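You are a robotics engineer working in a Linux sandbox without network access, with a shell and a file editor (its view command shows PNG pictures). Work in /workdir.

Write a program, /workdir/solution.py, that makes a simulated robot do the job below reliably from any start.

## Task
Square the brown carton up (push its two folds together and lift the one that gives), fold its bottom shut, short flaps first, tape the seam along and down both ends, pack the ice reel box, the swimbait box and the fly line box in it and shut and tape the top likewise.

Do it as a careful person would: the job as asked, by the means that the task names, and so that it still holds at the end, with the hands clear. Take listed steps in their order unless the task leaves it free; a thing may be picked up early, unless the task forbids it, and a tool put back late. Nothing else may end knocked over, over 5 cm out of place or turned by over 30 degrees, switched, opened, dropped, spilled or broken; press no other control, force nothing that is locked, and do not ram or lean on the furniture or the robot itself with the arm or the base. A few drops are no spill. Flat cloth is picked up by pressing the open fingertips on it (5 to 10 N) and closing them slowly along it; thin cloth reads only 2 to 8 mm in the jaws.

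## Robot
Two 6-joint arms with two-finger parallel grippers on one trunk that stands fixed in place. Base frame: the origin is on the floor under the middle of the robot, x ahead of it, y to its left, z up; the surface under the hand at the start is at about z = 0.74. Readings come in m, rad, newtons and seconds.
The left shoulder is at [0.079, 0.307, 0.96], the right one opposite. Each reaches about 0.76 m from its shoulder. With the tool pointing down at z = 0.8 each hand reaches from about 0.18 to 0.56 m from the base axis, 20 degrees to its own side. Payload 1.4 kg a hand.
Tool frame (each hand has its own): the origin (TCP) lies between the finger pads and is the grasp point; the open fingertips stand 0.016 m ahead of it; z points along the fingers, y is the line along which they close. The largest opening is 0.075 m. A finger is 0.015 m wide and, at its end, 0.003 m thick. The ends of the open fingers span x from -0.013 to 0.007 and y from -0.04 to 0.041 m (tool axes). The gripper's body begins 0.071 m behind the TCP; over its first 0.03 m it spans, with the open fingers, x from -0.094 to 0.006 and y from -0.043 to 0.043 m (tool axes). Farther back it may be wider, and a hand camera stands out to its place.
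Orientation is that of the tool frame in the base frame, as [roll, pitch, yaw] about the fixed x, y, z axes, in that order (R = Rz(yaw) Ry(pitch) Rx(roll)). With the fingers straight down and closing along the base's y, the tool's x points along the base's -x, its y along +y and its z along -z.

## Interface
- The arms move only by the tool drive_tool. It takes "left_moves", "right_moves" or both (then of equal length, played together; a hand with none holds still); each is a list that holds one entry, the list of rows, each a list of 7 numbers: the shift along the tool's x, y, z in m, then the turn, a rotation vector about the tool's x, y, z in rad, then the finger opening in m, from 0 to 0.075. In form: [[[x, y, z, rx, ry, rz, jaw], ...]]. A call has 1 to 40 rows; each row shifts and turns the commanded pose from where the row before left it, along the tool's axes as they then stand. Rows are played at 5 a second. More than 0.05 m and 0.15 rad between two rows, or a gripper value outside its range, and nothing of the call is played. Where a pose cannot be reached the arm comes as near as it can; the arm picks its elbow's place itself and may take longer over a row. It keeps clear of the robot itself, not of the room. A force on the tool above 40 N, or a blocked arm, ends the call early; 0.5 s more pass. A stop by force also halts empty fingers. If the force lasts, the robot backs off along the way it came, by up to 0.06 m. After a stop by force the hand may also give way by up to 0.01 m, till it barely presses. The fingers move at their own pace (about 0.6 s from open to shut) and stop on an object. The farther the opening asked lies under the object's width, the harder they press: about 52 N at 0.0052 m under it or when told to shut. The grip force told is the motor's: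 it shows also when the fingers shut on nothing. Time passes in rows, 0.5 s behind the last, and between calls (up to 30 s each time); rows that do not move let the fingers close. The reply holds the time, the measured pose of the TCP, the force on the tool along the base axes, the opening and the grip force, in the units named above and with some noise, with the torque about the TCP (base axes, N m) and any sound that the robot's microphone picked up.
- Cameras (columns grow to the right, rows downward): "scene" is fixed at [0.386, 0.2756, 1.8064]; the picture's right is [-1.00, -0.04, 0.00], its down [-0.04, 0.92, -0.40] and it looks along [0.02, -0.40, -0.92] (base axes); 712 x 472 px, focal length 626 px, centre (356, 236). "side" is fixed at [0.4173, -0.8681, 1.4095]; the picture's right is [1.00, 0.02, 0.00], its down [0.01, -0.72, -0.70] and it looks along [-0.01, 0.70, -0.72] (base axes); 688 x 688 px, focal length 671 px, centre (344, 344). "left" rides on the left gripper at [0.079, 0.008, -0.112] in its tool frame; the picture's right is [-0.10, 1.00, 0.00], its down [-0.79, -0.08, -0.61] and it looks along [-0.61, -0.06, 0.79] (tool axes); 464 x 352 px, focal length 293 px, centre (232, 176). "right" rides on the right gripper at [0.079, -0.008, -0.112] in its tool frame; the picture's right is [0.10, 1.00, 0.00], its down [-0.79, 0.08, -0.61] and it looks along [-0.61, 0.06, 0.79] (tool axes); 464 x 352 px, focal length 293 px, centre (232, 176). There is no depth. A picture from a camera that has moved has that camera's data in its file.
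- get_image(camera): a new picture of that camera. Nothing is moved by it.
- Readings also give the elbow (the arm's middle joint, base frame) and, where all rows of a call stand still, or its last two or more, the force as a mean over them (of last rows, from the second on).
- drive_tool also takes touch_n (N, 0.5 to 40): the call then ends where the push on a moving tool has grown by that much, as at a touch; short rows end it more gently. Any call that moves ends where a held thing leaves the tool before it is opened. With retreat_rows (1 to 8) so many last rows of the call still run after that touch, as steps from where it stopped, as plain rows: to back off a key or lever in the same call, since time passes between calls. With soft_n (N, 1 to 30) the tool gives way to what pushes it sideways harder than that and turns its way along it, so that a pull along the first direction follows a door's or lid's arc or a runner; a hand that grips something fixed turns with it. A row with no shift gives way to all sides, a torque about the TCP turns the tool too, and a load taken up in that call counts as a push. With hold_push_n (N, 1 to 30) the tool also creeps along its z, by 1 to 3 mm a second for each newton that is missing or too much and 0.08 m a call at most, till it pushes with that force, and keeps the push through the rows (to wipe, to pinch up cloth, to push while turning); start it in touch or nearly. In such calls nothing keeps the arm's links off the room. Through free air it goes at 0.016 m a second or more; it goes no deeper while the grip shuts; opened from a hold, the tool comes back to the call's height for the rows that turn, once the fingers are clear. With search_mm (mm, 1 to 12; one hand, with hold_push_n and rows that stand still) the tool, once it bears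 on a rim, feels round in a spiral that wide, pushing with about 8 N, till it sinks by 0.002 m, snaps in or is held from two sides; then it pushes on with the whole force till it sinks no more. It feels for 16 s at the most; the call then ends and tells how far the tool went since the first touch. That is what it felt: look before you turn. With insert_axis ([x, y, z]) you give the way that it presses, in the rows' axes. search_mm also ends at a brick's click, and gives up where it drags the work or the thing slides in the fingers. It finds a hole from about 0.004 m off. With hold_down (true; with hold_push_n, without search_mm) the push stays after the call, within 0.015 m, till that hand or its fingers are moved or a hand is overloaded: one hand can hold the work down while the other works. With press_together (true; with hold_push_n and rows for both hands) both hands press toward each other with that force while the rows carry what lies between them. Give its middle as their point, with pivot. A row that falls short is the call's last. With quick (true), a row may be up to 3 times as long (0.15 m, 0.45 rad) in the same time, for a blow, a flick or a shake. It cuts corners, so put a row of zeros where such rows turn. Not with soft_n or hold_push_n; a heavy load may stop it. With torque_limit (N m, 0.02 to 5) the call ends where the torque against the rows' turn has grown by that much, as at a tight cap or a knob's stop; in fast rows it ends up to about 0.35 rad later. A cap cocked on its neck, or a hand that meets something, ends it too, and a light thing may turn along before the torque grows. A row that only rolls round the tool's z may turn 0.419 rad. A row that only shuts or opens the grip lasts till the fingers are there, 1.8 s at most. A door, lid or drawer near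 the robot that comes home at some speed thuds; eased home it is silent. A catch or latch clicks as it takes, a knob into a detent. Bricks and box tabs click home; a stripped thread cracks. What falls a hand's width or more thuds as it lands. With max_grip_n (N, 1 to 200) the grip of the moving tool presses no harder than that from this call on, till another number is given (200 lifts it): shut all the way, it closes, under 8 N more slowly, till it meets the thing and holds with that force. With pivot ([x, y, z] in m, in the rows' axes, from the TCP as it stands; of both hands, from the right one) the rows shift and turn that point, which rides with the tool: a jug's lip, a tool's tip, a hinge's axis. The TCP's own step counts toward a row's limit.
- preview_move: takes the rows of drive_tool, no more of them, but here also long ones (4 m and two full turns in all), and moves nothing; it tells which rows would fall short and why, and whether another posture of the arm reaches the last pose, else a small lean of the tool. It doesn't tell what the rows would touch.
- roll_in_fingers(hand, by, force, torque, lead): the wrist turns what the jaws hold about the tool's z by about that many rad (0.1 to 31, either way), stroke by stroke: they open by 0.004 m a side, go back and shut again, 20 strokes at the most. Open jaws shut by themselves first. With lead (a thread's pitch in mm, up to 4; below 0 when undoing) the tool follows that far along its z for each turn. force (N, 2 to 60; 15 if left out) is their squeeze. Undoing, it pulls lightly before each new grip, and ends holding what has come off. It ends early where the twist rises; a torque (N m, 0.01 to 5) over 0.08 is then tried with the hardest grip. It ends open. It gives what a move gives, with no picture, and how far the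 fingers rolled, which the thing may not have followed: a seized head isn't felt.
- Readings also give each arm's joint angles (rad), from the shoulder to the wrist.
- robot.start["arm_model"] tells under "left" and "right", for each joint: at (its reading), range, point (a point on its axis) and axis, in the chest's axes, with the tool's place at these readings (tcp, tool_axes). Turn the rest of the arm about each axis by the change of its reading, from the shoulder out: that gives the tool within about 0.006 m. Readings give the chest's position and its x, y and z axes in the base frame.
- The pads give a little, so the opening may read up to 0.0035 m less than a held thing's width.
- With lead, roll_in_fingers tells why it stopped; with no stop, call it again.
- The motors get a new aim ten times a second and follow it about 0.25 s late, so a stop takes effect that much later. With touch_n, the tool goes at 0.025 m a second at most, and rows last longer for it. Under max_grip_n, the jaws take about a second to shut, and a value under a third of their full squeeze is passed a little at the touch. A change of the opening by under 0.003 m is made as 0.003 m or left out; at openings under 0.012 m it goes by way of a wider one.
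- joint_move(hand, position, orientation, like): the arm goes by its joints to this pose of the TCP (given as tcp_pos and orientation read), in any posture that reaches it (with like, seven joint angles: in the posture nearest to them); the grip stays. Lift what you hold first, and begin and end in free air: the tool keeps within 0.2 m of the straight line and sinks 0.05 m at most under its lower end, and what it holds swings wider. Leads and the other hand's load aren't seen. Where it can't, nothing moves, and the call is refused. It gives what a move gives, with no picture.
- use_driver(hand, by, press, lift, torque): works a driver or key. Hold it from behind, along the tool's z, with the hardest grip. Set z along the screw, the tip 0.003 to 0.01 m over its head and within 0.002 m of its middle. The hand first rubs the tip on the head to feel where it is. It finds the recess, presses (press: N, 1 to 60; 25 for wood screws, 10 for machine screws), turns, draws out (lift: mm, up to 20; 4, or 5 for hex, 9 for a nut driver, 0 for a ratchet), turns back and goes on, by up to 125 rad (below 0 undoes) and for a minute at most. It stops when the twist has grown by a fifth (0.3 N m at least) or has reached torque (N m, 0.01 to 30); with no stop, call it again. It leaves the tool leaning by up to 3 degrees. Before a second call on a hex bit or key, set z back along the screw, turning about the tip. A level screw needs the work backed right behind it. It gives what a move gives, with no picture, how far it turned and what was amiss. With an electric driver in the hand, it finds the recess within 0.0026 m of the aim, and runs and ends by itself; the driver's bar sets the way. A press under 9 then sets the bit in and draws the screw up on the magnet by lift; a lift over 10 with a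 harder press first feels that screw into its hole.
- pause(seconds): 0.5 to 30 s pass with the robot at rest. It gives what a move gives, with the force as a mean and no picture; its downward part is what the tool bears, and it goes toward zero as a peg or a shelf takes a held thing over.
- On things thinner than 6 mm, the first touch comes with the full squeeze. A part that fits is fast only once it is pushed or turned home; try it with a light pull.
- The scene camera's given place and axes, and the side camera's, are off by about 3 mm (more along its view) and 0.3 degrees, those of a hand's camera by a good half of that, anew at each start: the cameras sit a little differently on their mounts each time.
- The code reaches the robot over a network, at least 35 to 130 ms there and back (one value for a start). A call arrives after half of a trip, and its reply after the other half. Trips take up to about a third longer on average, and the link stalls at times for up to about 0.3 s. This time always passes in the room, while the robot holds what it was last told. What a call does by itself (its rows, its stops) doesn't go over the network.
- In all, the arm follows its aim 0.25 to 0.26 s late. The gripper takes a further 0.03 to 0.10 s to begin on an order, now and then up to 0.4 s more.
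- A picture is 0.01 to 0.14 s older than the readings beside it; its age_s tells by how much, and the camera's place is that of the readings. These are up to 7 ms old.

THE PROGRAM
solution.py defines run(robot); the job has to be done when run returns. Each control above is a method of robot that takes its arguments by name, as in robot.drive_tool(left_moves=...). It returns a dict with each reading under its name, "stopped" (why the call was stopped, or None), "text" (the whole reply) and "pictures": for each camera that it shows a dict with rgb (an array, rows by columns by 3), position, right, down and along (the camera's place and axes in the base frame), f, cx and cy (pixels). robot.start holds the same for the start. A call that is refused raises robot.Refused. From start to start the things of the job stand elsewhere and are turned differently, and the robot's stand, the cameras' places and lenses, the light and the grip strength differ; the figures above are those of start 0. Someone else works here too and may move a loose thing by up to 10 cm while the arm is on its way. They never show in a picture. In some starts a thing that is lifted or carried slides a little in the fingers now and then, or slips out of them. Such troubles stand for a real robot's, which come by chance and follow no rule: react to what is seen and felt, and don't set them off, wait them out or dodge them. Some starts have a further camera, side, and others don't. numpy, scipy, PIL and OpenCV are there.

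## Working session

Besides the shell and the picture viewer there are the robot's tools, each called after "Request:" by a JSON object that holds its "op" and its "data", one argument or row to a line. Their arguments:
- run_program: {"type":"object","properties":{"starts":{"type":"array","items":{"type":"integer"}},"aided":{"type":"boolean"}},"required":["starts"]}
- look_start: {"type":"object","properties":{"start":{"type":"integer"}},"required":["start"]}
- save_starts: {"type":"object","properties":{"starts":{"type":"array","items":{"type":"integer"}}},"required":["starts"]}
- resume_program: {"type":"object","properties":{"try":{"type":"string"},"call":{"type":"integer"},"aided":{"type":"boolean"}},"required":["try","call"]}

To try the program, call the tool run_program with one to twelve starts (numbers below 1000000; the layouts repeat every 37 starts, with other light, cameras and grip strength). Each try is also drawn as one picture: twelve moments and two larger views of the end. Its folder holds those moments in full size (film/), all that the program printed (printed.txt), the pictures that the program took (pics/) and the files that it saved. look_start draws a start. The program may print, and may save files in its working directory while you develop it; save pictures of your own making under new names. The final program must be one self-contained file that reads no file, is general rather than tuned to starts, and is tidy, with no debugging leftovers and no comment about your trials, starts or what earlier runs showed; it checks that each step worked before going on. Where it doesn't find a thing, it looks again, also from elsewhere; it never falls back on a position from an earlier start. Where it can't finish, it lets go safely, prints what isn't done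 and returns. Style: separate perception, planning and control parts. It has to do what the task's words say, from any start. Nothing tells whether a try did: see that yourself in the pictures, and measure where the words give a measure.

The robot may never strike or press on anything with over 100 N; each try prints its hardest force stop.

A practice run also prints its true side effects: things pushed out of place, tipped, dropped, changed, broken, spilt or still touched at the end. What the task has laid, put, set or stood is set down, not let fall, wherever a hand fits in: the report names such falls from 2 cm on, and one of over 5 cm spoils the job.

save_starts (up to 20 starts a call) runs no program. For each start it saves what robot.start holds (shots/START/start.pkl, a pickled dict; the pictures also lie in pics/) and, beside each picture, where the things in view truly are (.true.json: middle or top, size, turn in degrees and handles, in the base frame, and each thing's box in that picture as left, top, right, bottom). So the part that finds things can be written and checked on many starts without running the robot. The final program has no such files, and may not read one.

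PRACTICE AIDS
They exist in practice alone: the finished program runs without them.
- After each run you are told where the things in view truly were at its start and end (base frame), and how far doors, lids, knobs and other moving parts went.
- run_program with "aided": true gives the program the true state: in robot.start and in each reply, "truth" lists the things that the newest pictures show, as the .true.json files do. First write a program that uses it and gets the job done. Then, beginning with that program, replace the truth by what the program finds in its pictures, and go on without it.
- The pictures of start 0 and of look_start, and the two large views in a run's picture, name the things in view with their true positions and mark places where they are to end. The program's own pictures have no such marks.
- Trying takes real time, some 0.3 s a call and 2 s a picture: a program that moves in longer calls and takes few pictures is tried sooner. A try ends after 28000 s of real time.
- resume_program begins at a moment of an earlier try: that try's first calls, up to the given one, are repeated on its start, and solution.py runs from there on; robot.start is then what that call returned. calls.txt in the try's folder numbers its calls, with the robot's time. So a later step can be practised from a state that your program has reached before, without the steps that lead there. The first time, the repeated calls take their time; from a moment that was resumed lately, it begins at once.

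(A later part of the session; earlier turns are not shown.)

```bash
cd /workdir; cat src/60_rig.py src/62_lookout.py
```

```text
# ----------------------------------------------------------------------------------------------
# Control: the arms
# ----------------------------------------------------------------------------------------------

ROW_TIME, MOST_ROWS = 0.2, 40


def thinned(start, path, shift, turn):
    """Few of a way's poses, with about this shift or turn between them."""
    poses = np.array([start, *path])
    distance, angle = gap(poses[:-1], poses[1:])
    cost = np.append(0, np.cumsum(np.maximum(np.maximum(distance / shift, angle / turn), 1e-6)))
    places = np.interp(np.linspace(0, cost[-1], int(np.ceil(1.05 * cost[-1])) + 1)[1:], cost, np.arange(len(poses)))
    return [between(poses[k], poses[k + 1], place - k)
            for place, k in zip(places, np.minimum(places.astype(int), len(poses) - 2))]


class Rig:
    """The robot, driven by the true poses of its hands."""

    def __init__(self, robot, scene):
        self.robot, self.scene, self.reading = robot, scene, robot.start
        self.calibration = Calibration(robot.start)
        self.sent = {hand: read_pose(robot.start, hand) for hand in HANDS}
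        self.openings = dict.fromkeys(HANDS, OPEN)
        self.held, self.fallen, self.heard = {}, set(), []
        eyes = [picture["position"] for camera, picture in robot.start["pictures"].items() if camera not in HANDS]
        self.rests = {hand: plan_rest(hand, eyes) for hand in HANDS}

    def at(self, hand):
        return self.calibration.true(hand, read_pose(self.reading, hand))

    def gap(self, hand):
        return self.reading[hand + "_finger_gap"]

    def force(self, hand):
        return np.array(self.reading[hand + "_contact_force"])

    def load(self, hand):
        if hand in self.held:
            name, grip = self.held[hand]
            return self.scene.things[name].load(grip)

    def balls(self, hand):
        return arm_balls(hand, self.at(hand), self.gap(hand), self.load(hand))

    def view(self, camera, picture=None):
        picture = picture or self.robot.get_image(camera=camera)["pictures"][camera]
        return View(camera, picture, self.calibration, [arm_balls(h, self.at(h), self.gap(h)) for h in HANDS])

    def bearing(self, hand, tools):
        """The poses to aim at, so that a heavy load does not pull the hand down from these."""
        name, grip = self.held.get(hand, (None, None))
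        return pressing(hand, tools, GUN_WEIGHT * Z, apply(inverse(grip), GUN_WEIGHT_POINT)) if name == GUN else tools

    def follow(self, paths, speed=0.1, spin=0.6, still=0, **options):
        """Move hands together through equally many poses each. Gives whether a wanted touch has ended the move."""
        aims = {hand: np.concatenate([[self.sent[hand]], self.calibration.read(hand, self.bearing(hand, np.array(path)))])
                for hand, path in paths.items()}
        distance, angle = np.max([gap(path[:-1], path[1:]) for path in aims.values()], axis=0)
        counts = np.ceil(np.maximum(distance / speed, angle / spin) / ROW_TIME - 0.02).astype(int)
        steps = [(k, (n + 1) / count) for k, count in enumerate(counts) for n in range(count)]
        steps += [(len(counts) - 1, 1)] * max(still, not steps)
        for first in range(0, len(steps), MOST_ROWS):
            moves = {}
            for hand, path in aims.items():
                rows = []
                for k, share in steps[first:first + MOST_ROWS]:
                    aim = between(path[k], path[k + 1], share)
                    step, self.sent[hand] = inverse(self.sent[hand]) @ aim, aim
                    rows.append([float(value) for value in (*step[:3, 3], *rotvec_of(step), self.openings[hand])])
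                moves[hand + "_moves"] = [rows]
            trouble = self.call(self.robot.drive_tool, **moves, **options)
            if trouble:
                self.sent.update({hand: read_pose(self.reading, hand) for hand in paths})
                if "touch_n" in options and "as was asked" in trouble:
                    return True
                raise Mishap(trouble)
        return False

    def call(self, control, **arguments):
        """Gives what has cut the call short, if anything."""
        try:
            self.reading = control(**arguments)
        except self.robot.Refused as refusal:
            return "refused: " + str(refusal)
        lines, trouble = self.reading["text"].split("\n"), self.reading["stopped"]
        self.heard += [sound for line in lines if line.startswith("heard") for sound in re.findall(r"\w+", line)]
        if trouble:
            self.sent = {hand: read_pose(self.reading, hand) for hand in HANDS}
        for hand, (name, grip) in list(self.held.items()):
            thing, frame = self.scene.things[name], self.at(hand) @ inverse(grip)
            if self.gap(hand) < 0.012 or f"({hand} hand): the held thing left" in str(trouble):
                self.fallen.add(self.release(hand))
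                frame, trouble = thing.resting(frame), f"the {name} has slipped out of the fingers"
            self.scene.put(at(thing, frame))
        return trouble or next((line for line in lines if "out of reach" in line), None)

    def hold(self, hand, name, grip, tool):
        """Note that a hand has taken a thing with its tool at a pose, and give the pose at which the thing lay."""
        self.held[hand] = name, grip
        self.fallen.discard(name)
        return tool @ inverse(grip)

    def release(self, hand):
        """Note that a hand carries its load no longer, and give the load's name."""
        return self.held.pop(hand)[0]

    def play(self, *strokes, **manner):
        return self.follow({stroke.hand: stroke.aims() for stroke in strokes}, **manner)

    def pause(self, seconds):
        if trouble := self.call(self.robot.pause, seconds=seconds):
            raise Mishap(trouble)

    def set_fingers(self, hand, opening, force=200, rows=4):
        self.openings[hand] = opening
        trouble = self.call(self.robot.drive_tool, max_grip_n=force,
                            **{hand + "_moves": [[[0.0] * 6 + [float(opening)]] * rows]})
        if trouble and "left the tool" not in trouble:
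            raise Mishap(trouble)

    def rooms(self, hand, opening):
        """The clearances of an arm from each thing, the table and the robot, as a function of its tool's poses."""
        load, other = self.load(hand), self.balls(OTHER[hand])
        scene = self.scene.without(*[name for name, _ in self.held.values()])
        groups = [scene.blocks(*set(scene.things) - {name}) for name in scene.things] + [[TABLE_BLOCK]]
        groups += [scene.carton.blocks()] if CARTON in scene.things else []

        def rooms(tools):
            balls = arm_balls(hand, tools, opening, load)
            return np.stack([*(clearance(balls, group) for group in groups), own_room(balls), spacing(balls, other) - 0.03], -1)

        return rooms

    def travel(self, hand, goal, opening=None):
        """Take a hand through free air to a pose; the other arm makes way if it has to."""
        opening = self.openings[hand] if opening is None else opening
        self.make_way(hand, [goal])
        rooms = self.rooms(hand, self.gap(hand) if hand in self.held else max(opening, self.gap(hand)))
        path = free_path(hand, self.at(hand), goal, rooms)
        if path is None:
            raise Mishap(f"the {hand} arm finds no free way")
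        self.openings[hand] = opening
        speed, spin = (0.16, 0.55) if hand in self.held else (0.24, 0.72)
        self.follow({hand: thinned(self.at(hand), path, speed * ROW_TIME, spin * ROW_TIME)}, speed, spin, still=1)
        distance, angle = gap(self.sent[hand], read_pose(self.reading, hand))
        if distance > 0.02 and hand not in self.held:
            raise Mishap(f"something holds the {hand} hand back")
        if (distance > 0.004 or angle > 2 * DEG) and hand not in self.held:
            self.sent[hand] = read_pose(self.reading, hand)
            self.follow({hand: [goal]}, still=1)

    def make_way(self, hand, tools):
        """Draw the other arm back if it is idle and near any of these poses."""
        other = OTHER[hand]
        near = spacing(arm_balls(hand, np.array(tools), OPEN, self.load(hand)), self.balls(other)).min() < 0.06
        if near and other not in self.held and not self.resting(other):
            self.rest(other)

    def resting(self, hand):
        return gap(self.at(hand), self.rests[hand])[0] < 0.03

    def rest(self, *hands):
        for hand in hands:
            if not self.resting(hand):
                self.travel(hand, self.rests[hand])

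    def withdraw(self):
        """Stop pressing with both hands at once, and back each out of whatever it has stopped in."""
        with contextlib.suppress(Mishap):
            self.follow({hand: [self.at(hand)] for hand in HANDS}, 0.06)
        scene = self.scene.without(*[name for name, _ in self.held.values()])
        for hand in HANDS:
            if hand not in self.held and self.reading[hand + "_gripper_force"] > 2 and self.gap(hand) > BOARD / 3:
                self.set_fingers(hand, min(self.gap(hand) + 0.025, OPEN))
        for hand in sorted(HANDS, key=lambda hand: hand not in self.held):
            if self.rooms(hand, self.gap(hand))(self.at(hand)).min() < 0.02:
                way = plan_withdrawal(scene, hand, self.at(hand), self.gap(hand), self.balls(OTHER[hand]), self.load(hand))
                with contextlib.suppress(Mishap):
                    self.follow({hand: [way]}, 0.06)


# ----------------------------------------------------------------------------------------------
# Control: taking pictures and keeping the scene up to date
# ----------------------------------------------------------------------------------------------

SEARCH_SPOTS = (("right", 0.43, -0.5), ("left", 0.45, 0.2), ("left", 0.62, 0.1), ("right", 0.45, -0.2),
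                ("left", 0.3, 0.1), ("right", 0.3, -0.45), ("left", 0.45, 0.38), ("right", 0.55, -0.62),
                ("right", 0.65, -0.2))
SURE, LIKELY, FAIR = 0.7, 0.45, 0.35
FEW_POINTS, BARE, STAYS_SHUT = 25, 0.05, 66 * DEG


class Lookout:
    def __init__(self, rig):
        self.rig, self.scene = rig, rig.scene
        self.fixed = [camera for camera in rig.calibration.cameras if camera not in HANDS]

    def views(self, *hands):
        """New pictures from the fixed cameras and from these hands where they are."""
        return [self.rig.view(camera) for camera in self.fixed + list(hands)]

    def look(self, hand, points, **wishes):
        """Take a hand's camera to where it sees the points."""
        rig = self.rig
        rig.travel(hand, plan_look(self.scene, hand, rig.calibration.mounts[hand], rig.at(hand), rig.balls(OTHER[hand]),
                                   points, **wishes))
        return rig.view(hand)

    def look_over(self, hand, x, y):
        return self.look(hand, np.column_stack(grid(x + vec(-0.12, 0, 0.12), y + vec(-0.13, 0, 0.13), [TABLE])),
                         distance=0.4)

    def survey(self):
        """Calibrate hands and cameras on the flat carton, and find everything."""
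        rig, scene = self.rig, self.scene
        scene.put(at(Thing(LEAFLET, {}, [Block(pose((0.8, -0.1, 0.88)), (0.56, 1.0, 0.3))]), pose()))
        views = [rig.view(camera, picture) for camera, picture in rig.reading["pictures"].items()]
        rig.rest(*HANDS)
        views += self.views()
        flat = Carton(frame=lying(upright(TABLE * Z, -SHUT), FLAT))
        for spots in np.array_split(np.arange(len(SEARCH_SPOTS)), 4):
            views += [self.look_over(*SEARCH_SPOTS[k]) for k in spots[:2]]
            rough = [view for view in views if view.camera not in HANDS]
            fits = [refined(rough, guess, TRUNK) for guess in guesses(views, flat, [flat.frame[:3, :3]])]
            scene.put(best_fit(fits).thing)
            for hand in HANDS:
                rig.rest(OTHER[hand])
                earlier = []
                for _ in range(5):
                    views.append(self.look(hand, scene.carton.hull().rim(0, 0.13), unlike=earlier, distance=0.36))
                    earlier.append(rig.at(hand))
            rig.rest(*HANDS)
            if rig.calibration.fit(views, scene.carton, TRUNK + PLINTHS).share > FAIR:
                break
        else:
            raise Stuck(f"the {CARTON} is nowhere to be seen")
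        scene.put(right_way_round(views, scene.carton))
        scene.table = find_table(views)
        del scene.things[LEAFLET]
        for thing in [leaflet(), tape_gun(), *map(item, ITEMS)]:
            scene.put(self.search([thing], [np.eye(3)], views))

    def search(self, shapes, attitudes, views):
        """Find a thing anywhere; where these views don't show it, look from elsewhere."""
        name = shapes[0].name
        for hand, x, y in [(None, 0, 0), ("neither", 0, 0), *SEARCH_SPOTS]:
            if hand == "neither":
                self.rig.rest(*HANDS)
                views = [view for view in views if view.camera in HANDS] + self.views()
            elif hand in self.rig.held:
                continue
            elif hand:
                views = views + [self.look_over(hand, x, y)]
            fit = best_fit(find(views, shape, attitudes, self.scene.hiding(name)) for shape in shapes)
            if fit.hits >= FEW_POINTS and fit.share >= FAIR * (0.6 if name == LEAFLET else 1):
                return fit.thing
        raise Stuck(f"the {name} is nowhere to be seen")

    def glance(self, name, views, *other_shapes):
        """Correct a thing's pose by these views. Gives False if they show that it is gone."""
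        shapes, hiding = [self.scene.things[name], *other_shapes], self.scene.hiding(name)
        fit = best_fit(refined(views, shape, hiding) for shape in shapes)
        if fit.shown < FEW_POINTS:
            return True
        if fit.share < SURE:
            fit = best_fit([fit] + [find(views, shape, [shape.frame[:3, :3]], hiding) for shape in shapes])
        if fit.share < SURE and name in ITEMS:
            tipped = find(views, fit.thing, resting_attitudes(fit.thing), hiding)
            fit = tipped if tipped.share > max(SURE, fit.share + 0.15) and tipped.hits > fit.hits else fit
        if fit.share >= FAIR:
            self.scene.put(nearest_twin(fit.thing, shapes[0].frame))
        return fit.share >= FAIR

    def locate(self, name, views, *other_shapes):
        """Correct a thing's pose by these views, or find it anew if it is not there."""
        if not self.glance(name, views, *other_shapes):
            self.find_anew(name, views, *other_shapes)
        return self.scene.things[name]

    def find_anew(self, name, views, *other_shapes):
        thing = self.scene.things[name]
        self.scene.put(nearest_twin(self.search([thing, *other_shapes], resting_attitudes(thing), views), thing.frame))

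    def inspect(self, name, hands=None, *other_shapes):
        """Locate a thing with a hand's camera brought to look at it."""
        shapes = (self.scene.things[name], *other_shapes) if other_shapes else ()
        self.glance(name, self.views(), *other_shapes)
        thing = self.scene.things[name]
        points = apply(thing.frame, thing.corners())
        hands = hands or [max(set(HANDS) - set(self.rig.held), key=lambda hand: SIDE[hand] * points[:, 1].mean())]
        return self.locate(name, [self.look(hand, points) for hand in hands] + self.views(), *shapes)

    def inspect_load(self, hand, from_aside=False):
        """Find out how a thing sits in a hand's fingers; from aside, the other hand's camera sees how it is tilted."""
        rig, (name, _), other = self.rig, self.rig.held[hand], OTHER[hand]
        thing, tool, aside = self.scene.things[name], rig.at(hand), []
        if from_aside:
            aside = [self.look(other, apply(thing.frame, thing.solids[0].corners()), distance=0.28,
                               facing=tool[:3, 1] * np.sign(tool[:3, 1] @ (ARM_BASE[other] - tool[:3, 3])))]
            aside[0].doubt = 0.02
        fit = refined(aside + self.views(hand), thing, self.scene.hiding(name), NARROWING, tool)
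        if fit.share < LIKELY:
            raise Mishap(f"the {name} has shifted in the fingers")
        self.scene.put(fit.thing)
        rig.held[hand] = name, inverse(fit.thing.frame) @ tool
        return rig.held[hand][1]

    def inspect_flaps(self, hand, flaps=(), angle=0):
        """Locate the standing carton and read its upper flaps, of which this hand may have folded some to an angle."""
        scene, before = self.scene, self.scene.carton.upper
        self.glance(CARTON, self.views(hand), scene.carton.folded(flaps, angle))
        scene.put(scene.carton.changed(upper=before))
        frame = scene.carton.rightward().frame
        points = apply(frame, np.column_stack(grid((-0.11, 0, 0.11), (-0.07, 0.07), [LID])))
        views = [self.look(eye, points, facing=unit(Z - 0.7 * SIDE[eye] * frame[:3, 0]), distance=0.27)
                 for eye in (hand, OTHER[hand]) if eye not in self.rig.held] + self.views()
        carton = self.locate(CARTON, views, scene.carton.folded(flaps, angle))
        open_to_view = SHORTS + LONGS if carton.upper[list(LONGS)].max() < 20 * DEG else LONGS
        self.read_flaps(views, flaps, [index for index in open_to_view if index not in flaps])

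    def read_flaps(self, views, flaps, untouched=()):
        """Read the angles of some upper flaps, and check those of untouched ones. Gives the least of the former."""
        carton, hiding = self.scene.carton, self.scene.hiding(CARTON)
        for index in (*flaps, *untouched):
            carton = with_flap_read(views, carton, index, hiding, 7.0 if index in untouched else 2.0)
        self.scene.put(refined(views, carton, hiding, NARROWING[2:]).thing)
        return self.scene.carton.upper[list(flaps)].min(initial=np.pi)

    def relocate_carton(self, views, closely):
        """Find the carton after a move that was cut short; one that lies may have opened or fallen flat."""
        carton = self.scene.carton
        unfolded = not carton.stands() and max(*carton.upper, *carton.lower) < 20 * DEG
        carton = self.locate(CARTON, views, *(opening_stages(carton.place()) if unfolded else ()))
        if closely and carton.stands():
            self.inspect_flaps("right")
        elif closely:
            self.inspect(CARTON)

    def sees_inside(self, hand, name):
        """Whether a box shows within the open carton, from where the hand is or else from right above."""
        carton, (colour, _) = self.scene.carton, ITEMS[name]
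        if not carton.stands() or carton.lower.min() < 80 * DEG:
            return False
        points = apply(carton.frame, np.column_stack(grid(np.arange(-9, 10) / 100, np.arange(-6, 7) / 100, [0])))

        def shows(view):
            view.chroma -= TINT_IN_CARTON
            return np.sum(view.clear_to(points, carton.blocks()) & (sample(view.like(colour), view.project(points)) > 0.5)) > 8

        return shows(self.rig.view(hand)) or any(
            shows(self.look(hand, points[::7], facing=unit(Z + 0.3 * carton.frame[:3, :3] @ side))) for side in SIDES)

    def inspect_tape(self):
        """Whether the long flaps stay shut, and tape lies along the seam and down both ends."""
        self.rig.rest(*HANDS)
        carton, views = self.scene.carton, self.views()
        for hand, end in (("right", X), ("left", -X)):
            points = apply(carton.frame, [ON_END * end + LID * Z, ON_END * end - 0.01 * Z, LID * Z])
            views.append(self.look(hand, points, facing=carton.frame[:3, :3] @ unit(end + 0.2 * Z), distance=0.26))
        self.locate(CARTON, views)
        if self.read_flaps(views, LONGS) < STAYS_SHUT:
            self.inspect_flaps("right", LONGS, SHUT)
        if self.scene.carton.upper[list(LONGS)].min() < STAYS_SHUT:
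            return False
        self.scene.put(self.scene.carton.folded(range(4), SHUT))
        return not np.any(tape_contrasts(views, self.scene.carton) < BARE)
```

```bash
cd /workdir; cat src/40_scene.py src/45_plan_carry.py src/49_plan_places.py
```

```text
# ----------------------------------------------------------------------------------------------
# Planning: the scene, and the rating of moves. A worth is the least margin of any joint, in rad,
# or the least clearance, with a centimetre counted as a quarter of a radian
# ----------------------------------------------------------------------------------------------

AMPLE, PER_METRE, LEAST = 0.4, 25, 0.04


class Mishap(Exception):
    """A step has gone wrong; it may be tried again."""


class Moved(Mishap):
    """A thing has turned out to be elsewhere."""


class NoWay(Mishap):
    """The arms cannot do a step with the things where they are."""


class Stuck(Exception):
    """A step cannot be done."""


class Scene:
    """What is known of the table and of the things on it."""

    def __init__(self):
        self.things, self.table = {}, None

    @property
    def carton(self):
        return self.things[CARTON]

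    def put(self, thing):
        self.things[thing.name] = thing

    def having(self, *things):
        """A copy of the scene in which these things are otherwise."""
        twin = copy.copy(self)
        twin.things = {**self.things, **{thing.name: thing for thing in things}}
        return twin

    def without(self, *names):
        twin = copy.copy(self)
        twin.things = {name: thing for name, thing in self.things.items() if name not in names}
        return twin

    def blocks(self, *but):
        """The things as obstacles, a carton as its hull."""
        groups = [[thing.hull()] if name == CARTON else thing.blocks(0.008 * (name == LEAFLET))
                  for name, thing in self.things.items() if name not in but]
        return sum(groups, [])

    def hiding(self, name):
        """What may hide a thing from a camera."""
        return TRUNK + PLINTHS + [block for other, thing in self.things.items() if other != name
                                  for block in thing.blocks()]

    def inland(self, points):
        """How far points lie within the table's edges."""
        return -(points[..., :2] @ self.table[:, :2].T + self.table[:, 2]).max(axis=-1)


def attitudes(tilts, step=20):
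    """Tool orientations with the fingers leaning by these angles from straight down, every way round."""
    tilt, azimuth, roll = grid(np.array(tilts) * DEG, *[np.arange(0, 360, step) * DEG] * 2)
    along, level = swung(-Z, swung(X, Y, azimuth), tilt), swung(Y, -X, azimuth)
    return tool_axes(along, swung(level, cross(along, level), roll))[(tilt > 0) | (azimuth == 0)]


def worth(hand, tools, opening, blocks, load=None, slack=0.0, score=None):
    """The worth of each candidate; tools are stacked by moment, then by candidate. Slack adds to the clearance."""
    tools = np.asarray(tools)
    reach = reach_margin(hand, tools).min(axis=0)
    score = np.minimum(reach - 0.6 * np.maximum(reach - AMPLE / 2, 0), AMPLE if score is None else score)
    for moment in tools:
        keep = np.flatnonzero(score > 0)
        for part in np.array_split(keep, len(keep) // 500 + 1) if len(keep) else ():
            balls = arm_balls(hand, moment[part], opening, load)
            room = np.minimum(clearance(balls, blocks) + slack, own_room(balls) / 2)
            score[part] = np.minimum(score[part], PER_METRE * room)
    return score


def best(score, what):
    index = np.unravel_index(np.argmax(score), np.shape(score))
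    if np.asarray(score)[index] < LEAST:
        raise NoWay("the arms find no way to " + what)
    return index if len(index) > 1 else index[0]


def some(places, what):
    if not len(places):
        raise NoWay("there is no place " + what)
    return places


def best_plan(planner, choices):
    """The best plan that a planner makes for any of these choices. A plan begins with its worth."""
    plans, failure = [], None
    for choice in choices:
        try:
            plans.append(planner(choice))
        except Mishap as mishap:
            failure = mishap
    if not plans:
        raise failure
    return max(plans, key=lambda plan: plan[0])


def planned_worth(planner, *arguments):
    """The worth of what a planner makes of its task; zero where it finds no way."""
    try:
        return planner(*arguments)[0]
    except Mishap:
        return 0


def apart(first, second):
    """The worth of the gap between the two arms."""
    return 5 * (spacing(first[..., 1::2, :], second[..., 1::2, :]) - 0.025)


def best_pair(tools, scores, openings, what, count=40):
    """For each hand the index of its candidate, so that both are good and the arms stay apart."""
    picks, balls = {}, {}
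    for hand in HANDS:
        order = np.argsort(-scores[hand])[:max(np.sum(scores[hand] > scores[hand].max() / 2), 1)]
        picks[hand] = order[np.unique(np.int32(np.linspace(0, 1, count) ** 2 * (len(order) - 1)))]
        balls[hand] = arm_balls(hand, np.asarray(tools[hand])[:, picks[hand]], openings[hand])
    gaps = np.min([apart(left[:, None], right) for left, right in zip(*balls.values())], axis=0)
    left, right = (scores[hand][picks[hand]] for hand in HANDS)
    score = np.minimum(np.minimum.outer(left, right), gaps) + 0.02 * np.add.outer(left, right)
    return {hand: picks[hand][index] for hand, index in zip(HANDS, best(score, what))}, score.max()


class Stroke:
    """Tool poses in turn, each with the force that a point of the tool is to push with there."""

    def __init__(self, hand, tools, forces=(0, 0, 0), points=TIP):
        self.hand, self.tools = hand, np.asarray(tools)
        self.forces, self.points = (np.broadcast_to(values, (len(tools), 3)) for values in (forces, points))

    def moved(self, shift):
        return Stroke(self.hand, shift @ self.tools, self.forces @ shift[:3, :3].T, self.points)

    def aims(self):
        return [pressing(self.hand, *moment) for moment in zip(self.tools, self.forces, self.points)]


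# ----------------------------------------------------------------------------------------------
# Planning: moving and turning the squared carton
# ----------------------------------------------------------------------------------------------

def carry_way(thing, goal, lift):
    """Poses from where a thing is to a goal, a little over the table all the way. It rolls about a level axis."""
    shares, tipping = np.linspace(0, 1, 9), cross(goal[2, :3], thing.frame[2, :3])
    roll = unit(tipping + 1e-9) * np.arccos(np.clip(goal[2, :3] @ thing.frame[2, :3], -1, 1))
    way = between(thing.frame, goal @ pose(axes=rot(-roll)), shares) @ pose(axes=rot(shares[:, None] * roll))
    return shifted(thing.resting(way), lift * Z)


def way_room(scene, carton, ways):
    """How far the carton stays from other things and from the robot's body, on one way or on each of several."""
    points = apply(ways, at(carton, pose()).hull().rim(0, 0.04))
    return clearance(with_radii(points, np.zeros(points.shape[-2])), scene.blocks(CARTON) + TRUNK).min(axis=0)


def sliding_ways(hand, carton, grips, goal):
    """For each grip, the carton's way along the table."""
    return np.repeat(carry_way(carton, goal, 0.002)[:, None], len(grips), axis=1)


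def swinging_ways(hand, carton, grips, goal, lift=0.04):
    """For each grip, a way through the air on which the arm's joints turn evenly."""
    ends = [arm_posture(hand, shifted(frame, lift * Z) @ grips)[0] for frame in (carton.frame, goal)]
    ways = arm_forward(hand, np.linspace(*ends, 17))[0] @ inverse(grips)
    return shifted(carton.resting(ways), lift * Z)


def plan_pinch(scene, goals, ways_to=sliding_ways):
    """The worth, the hand, its grip on an upper flap, where it comes from, and the carton's way to one of the goals.

    The first goals are preferred.
    """
    carton, plans = scene.carton, []
    all_grips, all_hovers, fits = pinches(carton)
    hull, leeway = at(carton, pose()).hull(), max(0.01 - way_room(scene, carton, carton.frame[None]), 0)
    for hand in HANDS:
        first = pinch_worths(scene, hand, carton.frame @ all_grips, carton.frame @ all_hovers, fits)
        good = np.argsort(-first)[:min(np.sum(first > LEAST), 400)]
        for rank, goal in enumerate(goals if len(good) else ()):
            ends = pinch_worths(scene, hand, goal @ all_grips[good], goal @ all_hovers[good], first[good])
            order = np.argsort(-ends)[:40]
            grips, hovers = all_grips[good[order]], all_hovers[good[order]]
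            ways = ways_to(hand, carton, grips, goal)
            links = arm_balls(hand, ways @ grips, 0)[..., LINKS, :]
            from_links = (hull.distance(apply(inverse(ways), links[..., :3])) - links[..., 3]).min(axis=(0, 2))
            room = np.minimum(way_room(scene, carton, ways[::2]) + leeway, from_links - 0.004)
            score = worth(hand, ways[::2] @ grips, 0.01, scene.blocks(CARTON) + [TABLE_BLOCK],
                          score=np.minimum(ends[order], PER_METRE * room))
            k = score.argmax()
            plans.append((score[k] - 0.002 * rank, hand, grips[k], hovers[k], np.concatenate([ways[:, k], goal[None]])))
    return plans[best(vec(0, *[plan[0] for plan in plans]), "move the carton") - 1]


class Pads:
    """Candidate poses that set a pad of the open hand on a wall, so near its edge that the other finger is beyond it.

    The carton hangs between two pads as from a stiff hinge. They take it by the corner that stays uppermost
    in a roll, and turn with it only till it would tip by itself.
    """

    SHARES = np.clip(np.arange(-1, 10) / 8, 0, 1)

    def __init__(self, scene, hand, side, up):
        carton = scene.carton
        round_about, tilt, finger = grid(np.arange(0, 360, 10) * DEG, np.arange(25, 51, 5) * DEG, vec(-1, 1))
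        inward = swung(cross(Z, side), Z, round_about)
        along, closing = swung(inward, -side, tilt), finger[:, None] * swung(-side, -inward, tilt)
        spot = side * OUTSIDE / 2 + np.sign(np.round(carton.frame[2, :3] + up)) * (OUTSIDE / 2 - 0.021)
        slips = np.interp(self.SHARES, (0, 0.1, 0.65, 1), (0, 0.1, 0.1, 0.45)) * SHUT
        self.hand, self.side, self.blocks = hand, side, scene.blocks(CARTON) + [TABLE_BLOCK]
        self.points = PAD_EDGE * np.where(finger[:, None] > 0, 1, (1, -1, 1))
        grips = placed(self.points, tool_axes(along, cross(closing, along)), spot)
        grips = [turned(grips, slip * cross(carton.frame[2, :3], up), spot) for slip in slips]
        self.grips = carton.seats[int(side[0] < 0)] @ np.array(grips)
        self.besides = shifted(self.grips[[0, -1]], 0.012 * side)
        self.hovers = self.besides @ pose(-0.03 * Z)
        fits = clearance(moved_balls(self.besides, both_fingers(OPEN)), carton.solids).min(axis=0) > 0.007
        self.score = worth(hand, [carton.frame @ self.hovers[0]], OPEN, self.blocks + [carton.hull()], score=AMPLE * fits)

    def tools(self, way):
        """The candidates' poses as they come to the wall, carry the carton along a way and leave."""
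        coming, leaving = ([way[end] @ poses[end] for poses in (self.hovers, self.besides, self.grips)] for end in (0, -1))
        return np.array([*coming, *way[:, None] @ self.grips, *leaving[::-1]])

    def worths(self, way):
        tools = [*(way[:, None] @ shifted(self.grips, -0.012 * self.side))[1::2], way[-1] @ self.hovers[1]]
        return worth(self.hand, tools, OPEN, self.blocks, score=self.score)

    def stroke(self, way, index):
        forces = np.pad(-SQUEEZE * way[:, :3, :3] @ self.side, ((3, 3), (0, 0)))
        return Stroke(self.hand, self.tools(way)[:, index], forces, self.points[index])


def plan_squeeze(scene, goals):
    """The worth, the strokes and the goal of a move of the carton between both hands, which hold its end walls."""
    carton = scene.carton
    pair = {hand: Pads(scene, hand, X * SIDE[hand] * np.sign(carton.frame[1, 0]), goals[0][2, :3]) for hand in HANDS}

    def carry(rank):
        way = np.concatenate([carton.frame[None], carry_way(carton, goals[rank], 0.008), goals[rank][None]])
        room = PER_METRE * way_room(scene, carton, way[2:])
        picks, score = best_pair({hand: pads.tools(way)[4:13:4] for hand, pads in pair.items()},
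                                 {hand: np.minimum(pads.worths(way), room) for hand, pads in pair.items()},
                                 dict.fromkeys(HANDS, OPEN), "take the carton between them", count=20)
        return score - 0.002 * rank, [pair[hand].stroke(way, picks[hand]) for hand in HANDS], goals[rank]

    return best_plan(carry, range(len(goals)))


# ----------------------------------------------------------------------------------------------
# Planning: the places on the table at which both arms can do each part of the work
# ----------------------------------------------------------------------------------------------

SQUARING_PLACE = upright(vec(0.41, -0.06, TABLE), -105 * DEG)
LYING_PLACE = upright(vec(0.425, -0.11, TABLE), -113 * DEG)
TAPING_PLACE = upright(vec(0.425, -0.19, TABLE), -45 * DEG)
ROLLING_PLACE = upright(vec(0.425, -0.09, TABLE), -95 * DEG)
PACKING_PLACE = upright(vec(0.335, 0.075, TABLE), -44 * DEG)
WORK_AREA = Block(pose((0.36, -0.18, TABLE)), (0.44, 0.66, 0.2))


def around(place, shift, turn):
    """Places near one, the nearest first."""
    steps = np.linspace(-1, 1, 9)
    x, y, yaw = grid(shift * steps, shift * steps, turn * steps[::2])
    order = np.argsort(np.hypot(x, y) + 0.15 * np.abs(yaw), kind="stable")
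    return shifted(place @ upright(vec(0, 0, 0), yaw), np.column_stack([x, y, 0 * x]))[order]


def free_places(scene, carton, places, attitude=np.eye(3), room=0.025, overhang=0.015):
    """The carton's poses at those places where it has the table under it and keeps clear of other things."""
    frames = carton.resting(places @ pose(axes=attitude))
    rim = apply(frames, at(carton, pose()).hull().rim(0, 0.03))
    free = clearance(with_radii(rim, np.zeros(rim.shape[1])), scene.blocks(CARTON) + TRUNK) > room
    support = scene.inland(rim).min(axis=1) + overhang
    return some(frames[free & (support > min(0, support[free].max(initial=-0.03) - 0.01))], "for the carton")


def either_way(frames):
    """Each pose and its half turn about the vertical."""
    return np.array([frame @ upright(vec(0, 0, 0), turn) for frame in frames for turn in (0, np.pi)])


def around_right(place, shift, turn, rate):
    """Places near one; the nearer to the robot they are, the more they are turned for the right arm's sake."""
    places = around(place, shift, turn)
    return places @ upright(vec(0, 0, 0), -rate * np.maximum(place[0, 3] - places[:, 0, 3], 0))


def taping_places(scene):
    return free_places(scene.without(*ITEMS), Carton(0), around_right(TAPING_PLACE, 0.06, 10 * DEG, 4))


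def packing_places(scene):
    return free_places(scene, Carton(0, lower=[SHUT] * 4), around(PACKING_PLACE, 0.08, 20 * DEG), room=0.012,
                       overhang=0.045)


def needed_room(scene, squaring_place):
    """The blocks of air that the carton and the hands will take up."""
    blocks = [WORK_AREA, Block(packing_places(scene.without(*ITEMS))[0], (0.26, 0.19, 0.3))]
    if scene.carton.is_flat():
        sweep = between(scene.carton.place() @ FLAT_MIDDLE, squaring_place @ FLAT_MIDDLE, np.linspace(0, 1, 6))
        blocks += [Block(frame, np.add(FLAT_SIZE, 0.04)) for frame in sweep]
    return blocks


def intrusion(box, blocks):
    return -min(block.distance(apply(box.frame, box.solids[0].rim(0, 0.02))).min() for block in blocks)


def is_handy(scene, name):
    """Whether the left hand can well take a box once the open carton stands at its packing place, or a little nearer."""
    place = packing_places(scene.without(*ITEMS))[0]
    nearer = 0.02 * unit((scene.things[name].frame - place)[:3, 3] * (1, 1, 0))
    later = scene.having(Carton(0, lower=[SHUT] * 4, frame=shifted(place, nearer)))
    return np.any(picks(later, name, "left")[1] > 3 * LEAST)


def best_place(scene, places, planner):
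    """Of the carton's present pose and some places spread widely, the one that suits a piece of work best."""
    frames = [scene.carton.frame, *scene.carton.resting(places[::len(places) // 20 + 1])]
    worths = vec(*[planned_worth(planner, scene.having(at(scene.carton, frame))) for frame in frames])
    return frames[np.argmax(np.minimum(worths, 0.16) - 0.3 * gap(np.array(frames), frames[0])[0])]


def rolling_places(scene):
    """Poses for a carton that stands on its open end, from which it can be rolled onto its side."""
    return free_places(scene, scene.carton, around(ROLLING_PLACE, 0.04, 8 * DEG), rot(np.pi * X), room=0.012)


def lying_places(scene):
    """Poses for a lying carton, with the end at work toward the robot, at which the right hand can take a flap."""
    places = around_right(LYING_PLACE, 0.06, 4 * DEG, 2.5)
    return free_places(scene, scene.carton, places, rot(SHUT * X), room=0.008, overhang=0.06)


def plan_lay_down(scene):
    return plan_squeeze(scene, lying_places(scene)[:30:5])


def plan_stand_up(scene, places):
    """The pinch that stands a lying carton on its far end, at the first of these places if it can."""
    goals = either_way(np.concatenate([places[:1], places[3:20:8], places[40::40]]))
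    return plan_pinch(scene, [scene.carton.resting(goal) for goal in goals], swinging_ways)


def squaring_worths(scene, places):
    """How good these places are for squaring the carton: in reach, on the table and clear of the other things."""
    room, support = flat_room(scene, places)
    return np.min([Squaring(places, FLAT).worth(scene.blocks(CARTON)), 20 * room, 10 * support + 0.1], axis=0)


def stand_up_worth(scene, place):
    return planned_worth(plan_stand_up, scene.having(Carton(0, frame=lying(place, SHUT))), taping_places(scene))


def plan_squaring_place(scene):
    """Where to square the carton, so that it is also handy for standing it up; and the worth of that place."""
    places = around(SQUARING_PLACE, 0.06, 8 * DEG)
    score = squaring_worths(scene, places)
    distance, angle = gap(places, SQUARING_PLACE)
    plans = []
    for index in np.argsort(distance + 0.15 * angle - np.minimum(score, 0.22))[:12]:
        plans.append((places[index], min(score[index], stand_up_worth(scene, places[index]) + 0.02)))
        if plans[-1][1] > 0.2:
            break
    return max(plans, key=lambda plan: plan[1])
```

```bash
cd /workdir; cat src/32_finding.py; cat dev/mk.sh
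```

```text
# ----------------------------------------------------------------------------------------------
# Perception: calibration, and finding the things
# ----------------------------------------------------------------------------------------------

JOINT_DOUBT = vec(0.5, 1.0, 1.0, 2.0, 2.0, 3.0) * DEG
BASE_DOUBT, BASE_LEAN = vec(0.003, 0.003, 0.002, 0.3 * DEG, 0.45 * DEG, 0.1 * DEG), -0.7 * DEG * Y
MOUNT_DOUBT = vec(*[0.0018] * 3, *[0.2 * DEG] * 3)
FIXED_DOUBT = vec(0.003, 0.003, 0.006, *[0.3 * DEG] * 3)
PLACE_DOUBT = vec(0.03, 0.03, 0.3)
GRIP_DOUBT = vec(0.008, 0.001, 0.008, 0.5 * DEG, 8 * DEG, 0.5 * DEG)
NARROWING = (0.024, 0.012, 0.006, 0.003, 0.003)


def read_pose(reading, hand):
    return pose(reading[hand + "_tcp_pos"], Rotation.from_euler("xyz", reading[hand + "_orientation"]).as_matrix())


def nudged(frame, values):
    """A pose slid along the table and turned about its own place."""
    return shifted(turned(frame, values[2] * Z, frame[:3, 3]), (values[0], values[1], 0))


class Calibration:
    """What lies between the told poses of hands and cameras and the true ones.

    Each joint reads a little off. The readings are made good for the fingertips in front of the shoulder,
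    which acts as a shift of the arm's base.
    """

    def __init__(self, start):
        self.cameras = list(start["pictures"])
        self.mounts = {hand: inverse(read_pose(start, hand)) @ camera_frame(start["pictures"][hand]) for hand in HANDS}
        self.doubt = np.concatenate([JOINT_DOUBT, BASE_DOUBT] * 2
                                    + [MOUNT_DOUBT if camera in HANDS else FIXED_DOUBT for camera in self.cameras])
        self.take(np.zeros(len(self.doubt)))

    def take(self, values):
        self.values, self.offsets, self.bases = values, {}, {}
        for hand, (offsets, base) in zip(HANDS, values[:24].reshape(2, 2, 6)):
            home = pose(ARM_BASE[hand] + (0.31, 0, -0.1), rot(np.pi * Y))
            shift = base[:3] + (bent(hand, home, 0) - bent(hand, home, offsets))[:3, 3]
            self.offsets[hand], self.bases[hand] = offsets, shifted(turned(pose(), BASE_LEAN + base[3:], home[:3, 3]), shift)
            ARM_ERRORS[hand] = self.bases[hand], offsets + sag(hand, home)

    def bent(self, hand, tool, sense):
        return bent(hand, tool, sense * (self.offsets[hand] + sag(hand, tool))) @ inverse(bent(hand, tool, 0)) @ tool

    def true(self, hand, read):
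        return self.bases[hand] @ self.bent(hand, read, 1)

    def read(self, hand, true):
        return self.bent(hand, inverse(self.bases[hand]) @ true, -1)

    def camera(self, camera, given):
        if camera in HANDS:
            given = self.true(camera, given @ inverse(self.mounts[camera])) @ self.mounts[camera]
        error = self.values[24:].reshape(-1, 6)[self.cameras.index(camera)]
        return given @ pose(error[:3], rot(error[3:]))

    def fit(self, views, carton, hiding):
        """Fit all errors, and the carton's place, to its outline in many views."""
        start, count = carton.frame, len(self.values)
        spread = np.concatenate([self.doubt, PLACE_DOUBT / 3, np.full(2 * len(views), 0.001)])
        values = np.zeros(len(spread))

        def misses(trial):
            self.take(trial[:count])
            carton.frame = nudged(start, trial[count:count + 3])
            for view in views:
                view.frame = self.camera(view.camera, view.given)
            blocks = carton.blocks()
            return np.concatenate([line.misses(blocks) for line in lines])

        for within in (0.036, 0.03) + NARROWING:
            lines = [Outline(view, carton.blocks(), hiding).search("card", within) for view in views]
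            drifts = block_diag(*[line.normals for line in lines])
            values = adjust(misses, 0.15 * np.concatenate([line.weights for line in lines]), values, spread, within / 3, drifts)
            left_over = misses(values)
        return Fit(carton, *agreement(lines, left_over))


class Fit:
    """A thing as fitted to some views: how many points of its outline they show, and what share lie on edges."""

    def __init__(self, thing, hits, shown):
        self.thing, self.hits, self.shown, self.share = thing, hits, shown, hits / max(shown, 1)
        self.merit = hits * self.share


def best_fit(fits):
    return max(fits, key=lambda fit: fit.merit)


def at(thing, frame):
    twin = copy.copy(thing)
    twin.frame = frame
    return twin


def variants(thing, holder=None):
    """The thing as a function of the values that pictures can correct, and how far each may be off."""
    if holder is not None:
        seat = inverse(holder) @ thing.frame
        return lambda values: at(thing, holder @ pose(values[:3], rot(values[3:6])) @ seat), GRIP_DOUBT
    if not isinstance(thing, Carton) or thing.is_flat():
        return lambda values: at(thing, nudged(thing.frame, values)), PLACE_DOUBT

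    unbent, braced = np.abs(thing.upper) < 12 * DEG, max(*thing.upper[:2], *thing.lower[:2]) > 80 * DEG
    lean, upper = thing.lean * (not braced), thing.upper * ~unbent

    def shape(values):
        carton = thing.changed(lean=lean + values[3], upper=upper + values[4:])
        return at(carton, carton.resting(nudged(thing.frame, values)))

    loose = np.select([unbent, np.abs(upper - SHUT) < 12 * DEG], [2, 1], 8) if thing.stands() else np.ones(4)
    return shape, np.concatenate([PLACE_DOUBT, np.append(2 if braced else 5 if thing.stands() else 20, loose) * DEG])


def refined(views, thing, hiding, narrowing=NARROWING, holder=None):
    """Fit a thing to the views from nearby: on the table, or in the fingers of a tool at the holder's pose.

    No camera is known exactly, so each view may drift a little across its line of sight.
    """
    shape, own_spread = variants(thing, holder)
    count, spread = len(own_spread), np.append(own_spread, np.repeat([view.doubt for view in views], 2))
    values = np.zeros(len(spread))
    (colour, _), = thing.parts.items()

    def seen(trial):
        variant = shape(trial[:count])
        return moved(variant.frame, variant.parts[colour])

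    def misses(trial):
        blocks = seen(trial)
        return np.concatenate([line.misses(blocks) for line in lines])

    for within in narrowing:
        blocks, screens = seen(values), moved(shape(values[:count]).frame, thing.screens)
        lines = [Outline(view, blocks, hiding + screens).search(colour, within, drift)
                 for view, drift in zip(views, values[count:].reshape(-1, 2))]
        drifts = block_diag(*[line.normals for line in lines])
        values = adjust(misses, 0.15 * np.concatenate([line.weights for line in lines]), values, spread, within / 3, drifts)
    return Fit(shape(values[:count]), *agreement(lines, misses(values) + drifts @ values[count:]))


def board_edges(boards, ends=(1,)):
    """Points along the sides and the far or near end of boards, the direction that leaves the board there, and its normal."""
    across, along = np.linspace(-0.92, 0.92, 12), np.linspace(-0.3, 0.9, 5)
    edges = [(end * X, across[:, None] * Y) for end in ends] + [(side * Y, along[:, None] * X) for side in (-1, 1)]
    points, outward = np.vstack([out + run for out, run in edges]), np.vstack([out + 0 * run for out, run in edges])
    return (np.array([apply(board.frame, points * board.half) for board in boards]),
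            np.array([outward @ board.frame[:3, :3].T for board in boards]),
            np.array([[board.frame[:3, 2]] for board in boards]))


def edge_evidence(view, points, outward, normals, hiding):
    """How plainly card ends at each of these points: from a little below zero to one; zero out of sight or edge-on."""
    contrast = 0
    for offset in (0.003, 0.006):
        inside, outside = (view.project(points + sense * offset * outward) for sense in (-1, 1))
        shade = np.log(sample(view.light, inside) / sample(view.light, outside))
        card = sample(view.like("card"), inside)
        contrast += card * np.minimum(2.5 * np.abs(shade) + 1 - sample(view.like("card"), outside), 1) - 0.3 * (1 - card)
    seen = view.clear_to(points - 0.004 * outward, hiding) * view.clear_to(points + 0.006 * outward, ())
    return (contrast / 2 - 0.15) * seen * np.minimum(4 * np.abs(dot(unit(points - view.frame[:3, 3]), normals)), 1)


def with_flap_read(views, carton, index, hiding, trust=2.0):
    """The carton with an upper flap at the angle at which it explains most edges that nothing else explains.

    Trust is the evidence that it takes to move the flap far from its supposed angle. A long flap that has been
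    pressed shut springs only halfway back.
    """
    first, last = (-10, 120) if index in SHORTS else (40 if carton.upper[index] > 80 * DEG else -10, 90)
    angles = np.arange(first, last + 1, 2) * DEG
    flaps = moved(carton.seat(index), [flap(SIDES[index], angle) for angle in angles])
    others = carton.without_flap(index)
    own, rest = board_edges(flaps), board_edges([board for board in others if board.half[0] < FLAP / 1.9], (1, -1))
    score = -trust * np.minimum(np.abs(angles - carton.upper[index]), 1)
    for view in views:
        weight = 1 if view.camera in HANDS else 0.5
        score += weight * edge_evidence(view, *own, hiding + others).sum(axis=1)
        taken = np.maximum(edge_evidence(view, *rest, hiding + others), 0)
        score -= [weight * np.sum(taken * board.hides(view.frame[:3, 3], rest[0] - 0.004 * rest[1])) for board in flaps]
    return carton.folded([index], angles[np.argmax(ndimage.gaussian_filter1d(score, 1))])


def tape_contrasts(views, carton):
    """For spots along the seam and down both ends, how much the middle differs from the card on both sides of it."""
    tracks = [(np.linspace(-0.09, 0.09, 10)[:, None] * X + LID * Z, Z)]
    tracks += [(end * OUTSIDE[0] / 2 + vec(0.04, 0.03, 0.02)[:, None] * Z, end) for end in (X, -X)]
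    across, contrasts = vec(-0.05, -0.044, -0.009, -0.005, 0.005, 0.009, 0.044, 0.05)[:, None] * Y, []
    for spots, face in tracks:
        points, seen = apply(carton.frame, spots[:, None] + across), []
        for view in views:
            looks = np.dstack([sample(view.chroma, view.project(points)), 0.5 * np.log(sample(view.light, view.project(points)))])
            clear = view.clear_to(points, ()) & (unit(view.frame[:3, 3] - points) @ carton.frame[:3, :3] @ face > 0.25)
            sides = [np.where(clear[:, side].all(axis=1) & clear[:, 2:6].all(axis=1),
                              np.linalg.norm(np.median(looks[:, 2:6], axis=1) - looks[:, side].mean(axis=1), axis=1), np.nan)
                     for side in (slice(0, 2), slice(6, 8))]
            seen.append(np.fmin(*sides))
        contrasts.append(np.fmax.reduce(seen))
    return np.concatenate(contrasts)


def likeliest(views, thing, frames, inset, pitch, count=1):
    """Those of many poses at which the thing's edges lie best within its colour."""
    (colour, blocks), = thing.parts.items()
    points = np.vstack([block.rim(inset, pitch) for block in blocks])
    points = points[np.unique(np.rint(points / (0.7 * pitch)), axis=0, return_index=True)[1]]
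    votes = [(view, view.free * np.minimum(2.5 * cv2.blur(view.like(colour), (3, 3)) - 1, 1)) for view in views]
    scores = np.concatenate([sum(view.lookup(vote, view.project(apply(part, points))).sum(axis=-1) for view, vote in votes)
                             for part in np.array_split(frames, len(frames) // 2000 + 1)])
    chosen = []
    for _ in range(count):
        chosen.append(frames[scores.argmax()])
        distance, angle = gap(frames, chosen[-1])
        scores[(distance < 0.04) & (angle < 25 * DEG)] = -np.inf
    return chosen


def scattered(frame, spots, turns):
    """A pose moved to each spot on the table and turned by each angle."""
    spot, turn = grid(np.arange(len(spots)), turns)
    return upright(np.column_stack([spots[spot], np.full(len(spot), frame[2, 3])]), turn) @ pose(axes=frame[:3, :3])


def spots_in(xs, ys, pitch):
    return np.column_stack(grid(np.arange(*xs, pitch), np.arange(*ys, pitch)))


def spots_with(views, colour, height, count):
    """The spots above the table at which the views agree best on this colour."""
    spots = spots_in((0.1, 0.9), (-0.85, 0.6), 0.008)
    points = np.column_stack([spots, np.full(len(spots), height)])
    votes = sum(view.lookup(view.free * (cv2.blur(view.like(colour), (5, 5)) - 0.2), view.project(points))
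                for view in views)
    best = np.argsort(-votes)[:count]
    return spots[best[votes[best] > 0.2]]


def guesses(views, thing, attitudes):
    """A few likely poses of a thing anywhere on the table, resting in one of these attitudes."""
    (colour, blocks), = thing.parts.items()
    found = []
    for axes in attitudes:
        frame = thing.resting(pose(axes=axes))
        if colour == "card":
            frames = scattered(frame, spots_in((0.2, 0.66), (-0.5, 0.3), 0.015), np.arange(-90, 90, 6) * DEG)
            found += likeliest(views, thing, frames, 0.008, 0.06, count=3)
        elif colour == "paper":
            frames = scattered(frame, spots_in((0.45, 0.9), (-0.45, 0.2), 0.012), np.arange(-28, 29, 4) * DEG)
            found += likeliest(views, thing, frames, 0.007, 0.03, count=3)
        elif len(spots := spots_with(views, colour, TABLE + 0.03, 150)):
            frames = scattered(frame, spots, np.arange(0, 360, 10) * DEG)
            frames = shifted(frames, (frames[:, :3, 3] - apply(frames, blocks[0].frame[:3, 3])) * (1, 1, 0))
            found += likeliest(views, thing, frames, 0.004, 0.012, count=3)
    return [at(thing, frame) for frame in found]


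def roll_evidence(views, gun):
    """How much of the place of the gun's roll has the colours of tape and hub."""
    points = apply(gun.frame, ROLL + 0.045 * swung(X, Y, np.arange(12) * np.pi / 6))
    return np.mean([sample(np.maximum(view.like("tape"), view.like("red")), view.project(points)) * view.clear_to(points, ())
                    for view in views])


def find(views, thing, attitudes, hiding):
    """The best fit of a thing anywhere on the table."""
    fits = [refined(views, guess, hiding, NARROWING[thing.name in ITEMS:]) for guess in guesses(views, thing, attitudes)]
    for fit in fits if thing.name == GUN else ():
        fit.merit *= roll_evidence(views, fit.thing)
    return best_fit(fits or [Fit(thing, 0, 0)])


def resting_attitudes(thing):
    """The ways in which a thing may lie on the table."""
    if thing.name in ITEMS:
        return [np.eye(3), rot(SHUT * X), rot(SHUT * Y)]
    if thing.name == GUN:
        return [np.eye(3), rot(np.pi * X), *GUN_ON_EDGE]
    if thing.is_flat():
        return [thing.frame[:3, :3]]
    return [np.eye(3), rot(SHUT * X), rot(np.pi * X)]


def nearest_twin(thing, frame):
    """Of a thing's poses that look alike, the one that is turned least from this frame."""
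    if thing.name == GUN or gap(thing.frame, frame)[1] < SHUT:
        return thing
    twin = at(thing, nudged(thing.frame, (0, 0, np.pi)))
    if thing.name == CARTON and not thing.is_flat():
        twin = thing.half_turned()
    return min(thing, twin, key=lambda other: gap(other.frame, frame)[1])


def right_way_round(views, carton):
    """The flat carton or its half turn, whichever has the slots of its upper layer on dark lines."""
    def darkness(twin):
        along, end, across = grid(np.linspace(0.065, 0.115, 8), [-1, 1], np.linspace(-0.012, 0.012, 17))
        points = apply(twin.place(), np.column_stack([0.04 + across, end * along, np.full(len(end), 0.01)]))
        total = 0
        for view in views:
            light = sample(view.light, view.project(points)).reshape(-1, 17)
            seen = view.clear_to(points, ()).reshape(-1, 17).all(axis=1)
            total += np.sum(seen * (np.median(light, axis=1) - light.min(axis=1) - 0.2))
        return total

    return max(carton, at(carton, nudged(carton.frame, (0, 0, np.pi))), key=darkness)


def find_table(views):
    """The outline of the part of the table that the views show."""
    xs, ys = np.arange(0.0, 1.0, 0.01), np.arange(-1.0, 0.8, 0.01)
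    points = np.column_stack(grid(xs, ys, [TABLE]))
    votes = sum(view.lookup(view.free * (view.like("table") - 0.3), view.project(points)) for view in views)
    patches, count = ndimage.label(ndimage.binary_opening(votes.reshape(len(xs), -1) > 0.2, iterations=2))
    sizes = np.bincount(patches.ravel(), minlength=2)[1:]
    table = np.isin(patches, 1 + np.flatnonzero(sizes > 0.15 * sizes.max())).ravel()
    return ConvexHull(points[table, :2]).equations if count else None


#!/bin/bash
# mk.sh [KEY=value ...] : development build.  RESUME=runs/x/state_k.pkl STOP=n NO_SIDE=1 KEEP=1 EXTRA=file
cd /workdir; RESUME=; STOP=99; NO_SIDE=0; KEEP=0; EXTRA=; SPLIT=; for a in "$@"; do eval "$a"; done
{ cat src/*.py; echo "RESUME='/workdir/$RESUME';STOP_BEFORE=$STOP;NO_SIDE=$NO_SIDE;KEEP_VIEWS=$KEEP;SPLIT='$SPLIT'"; cat dev/wrap.py $EXTRA; } > solution.py; python3 -c "import ast;ast.parse(open('solution.py').read())"
```

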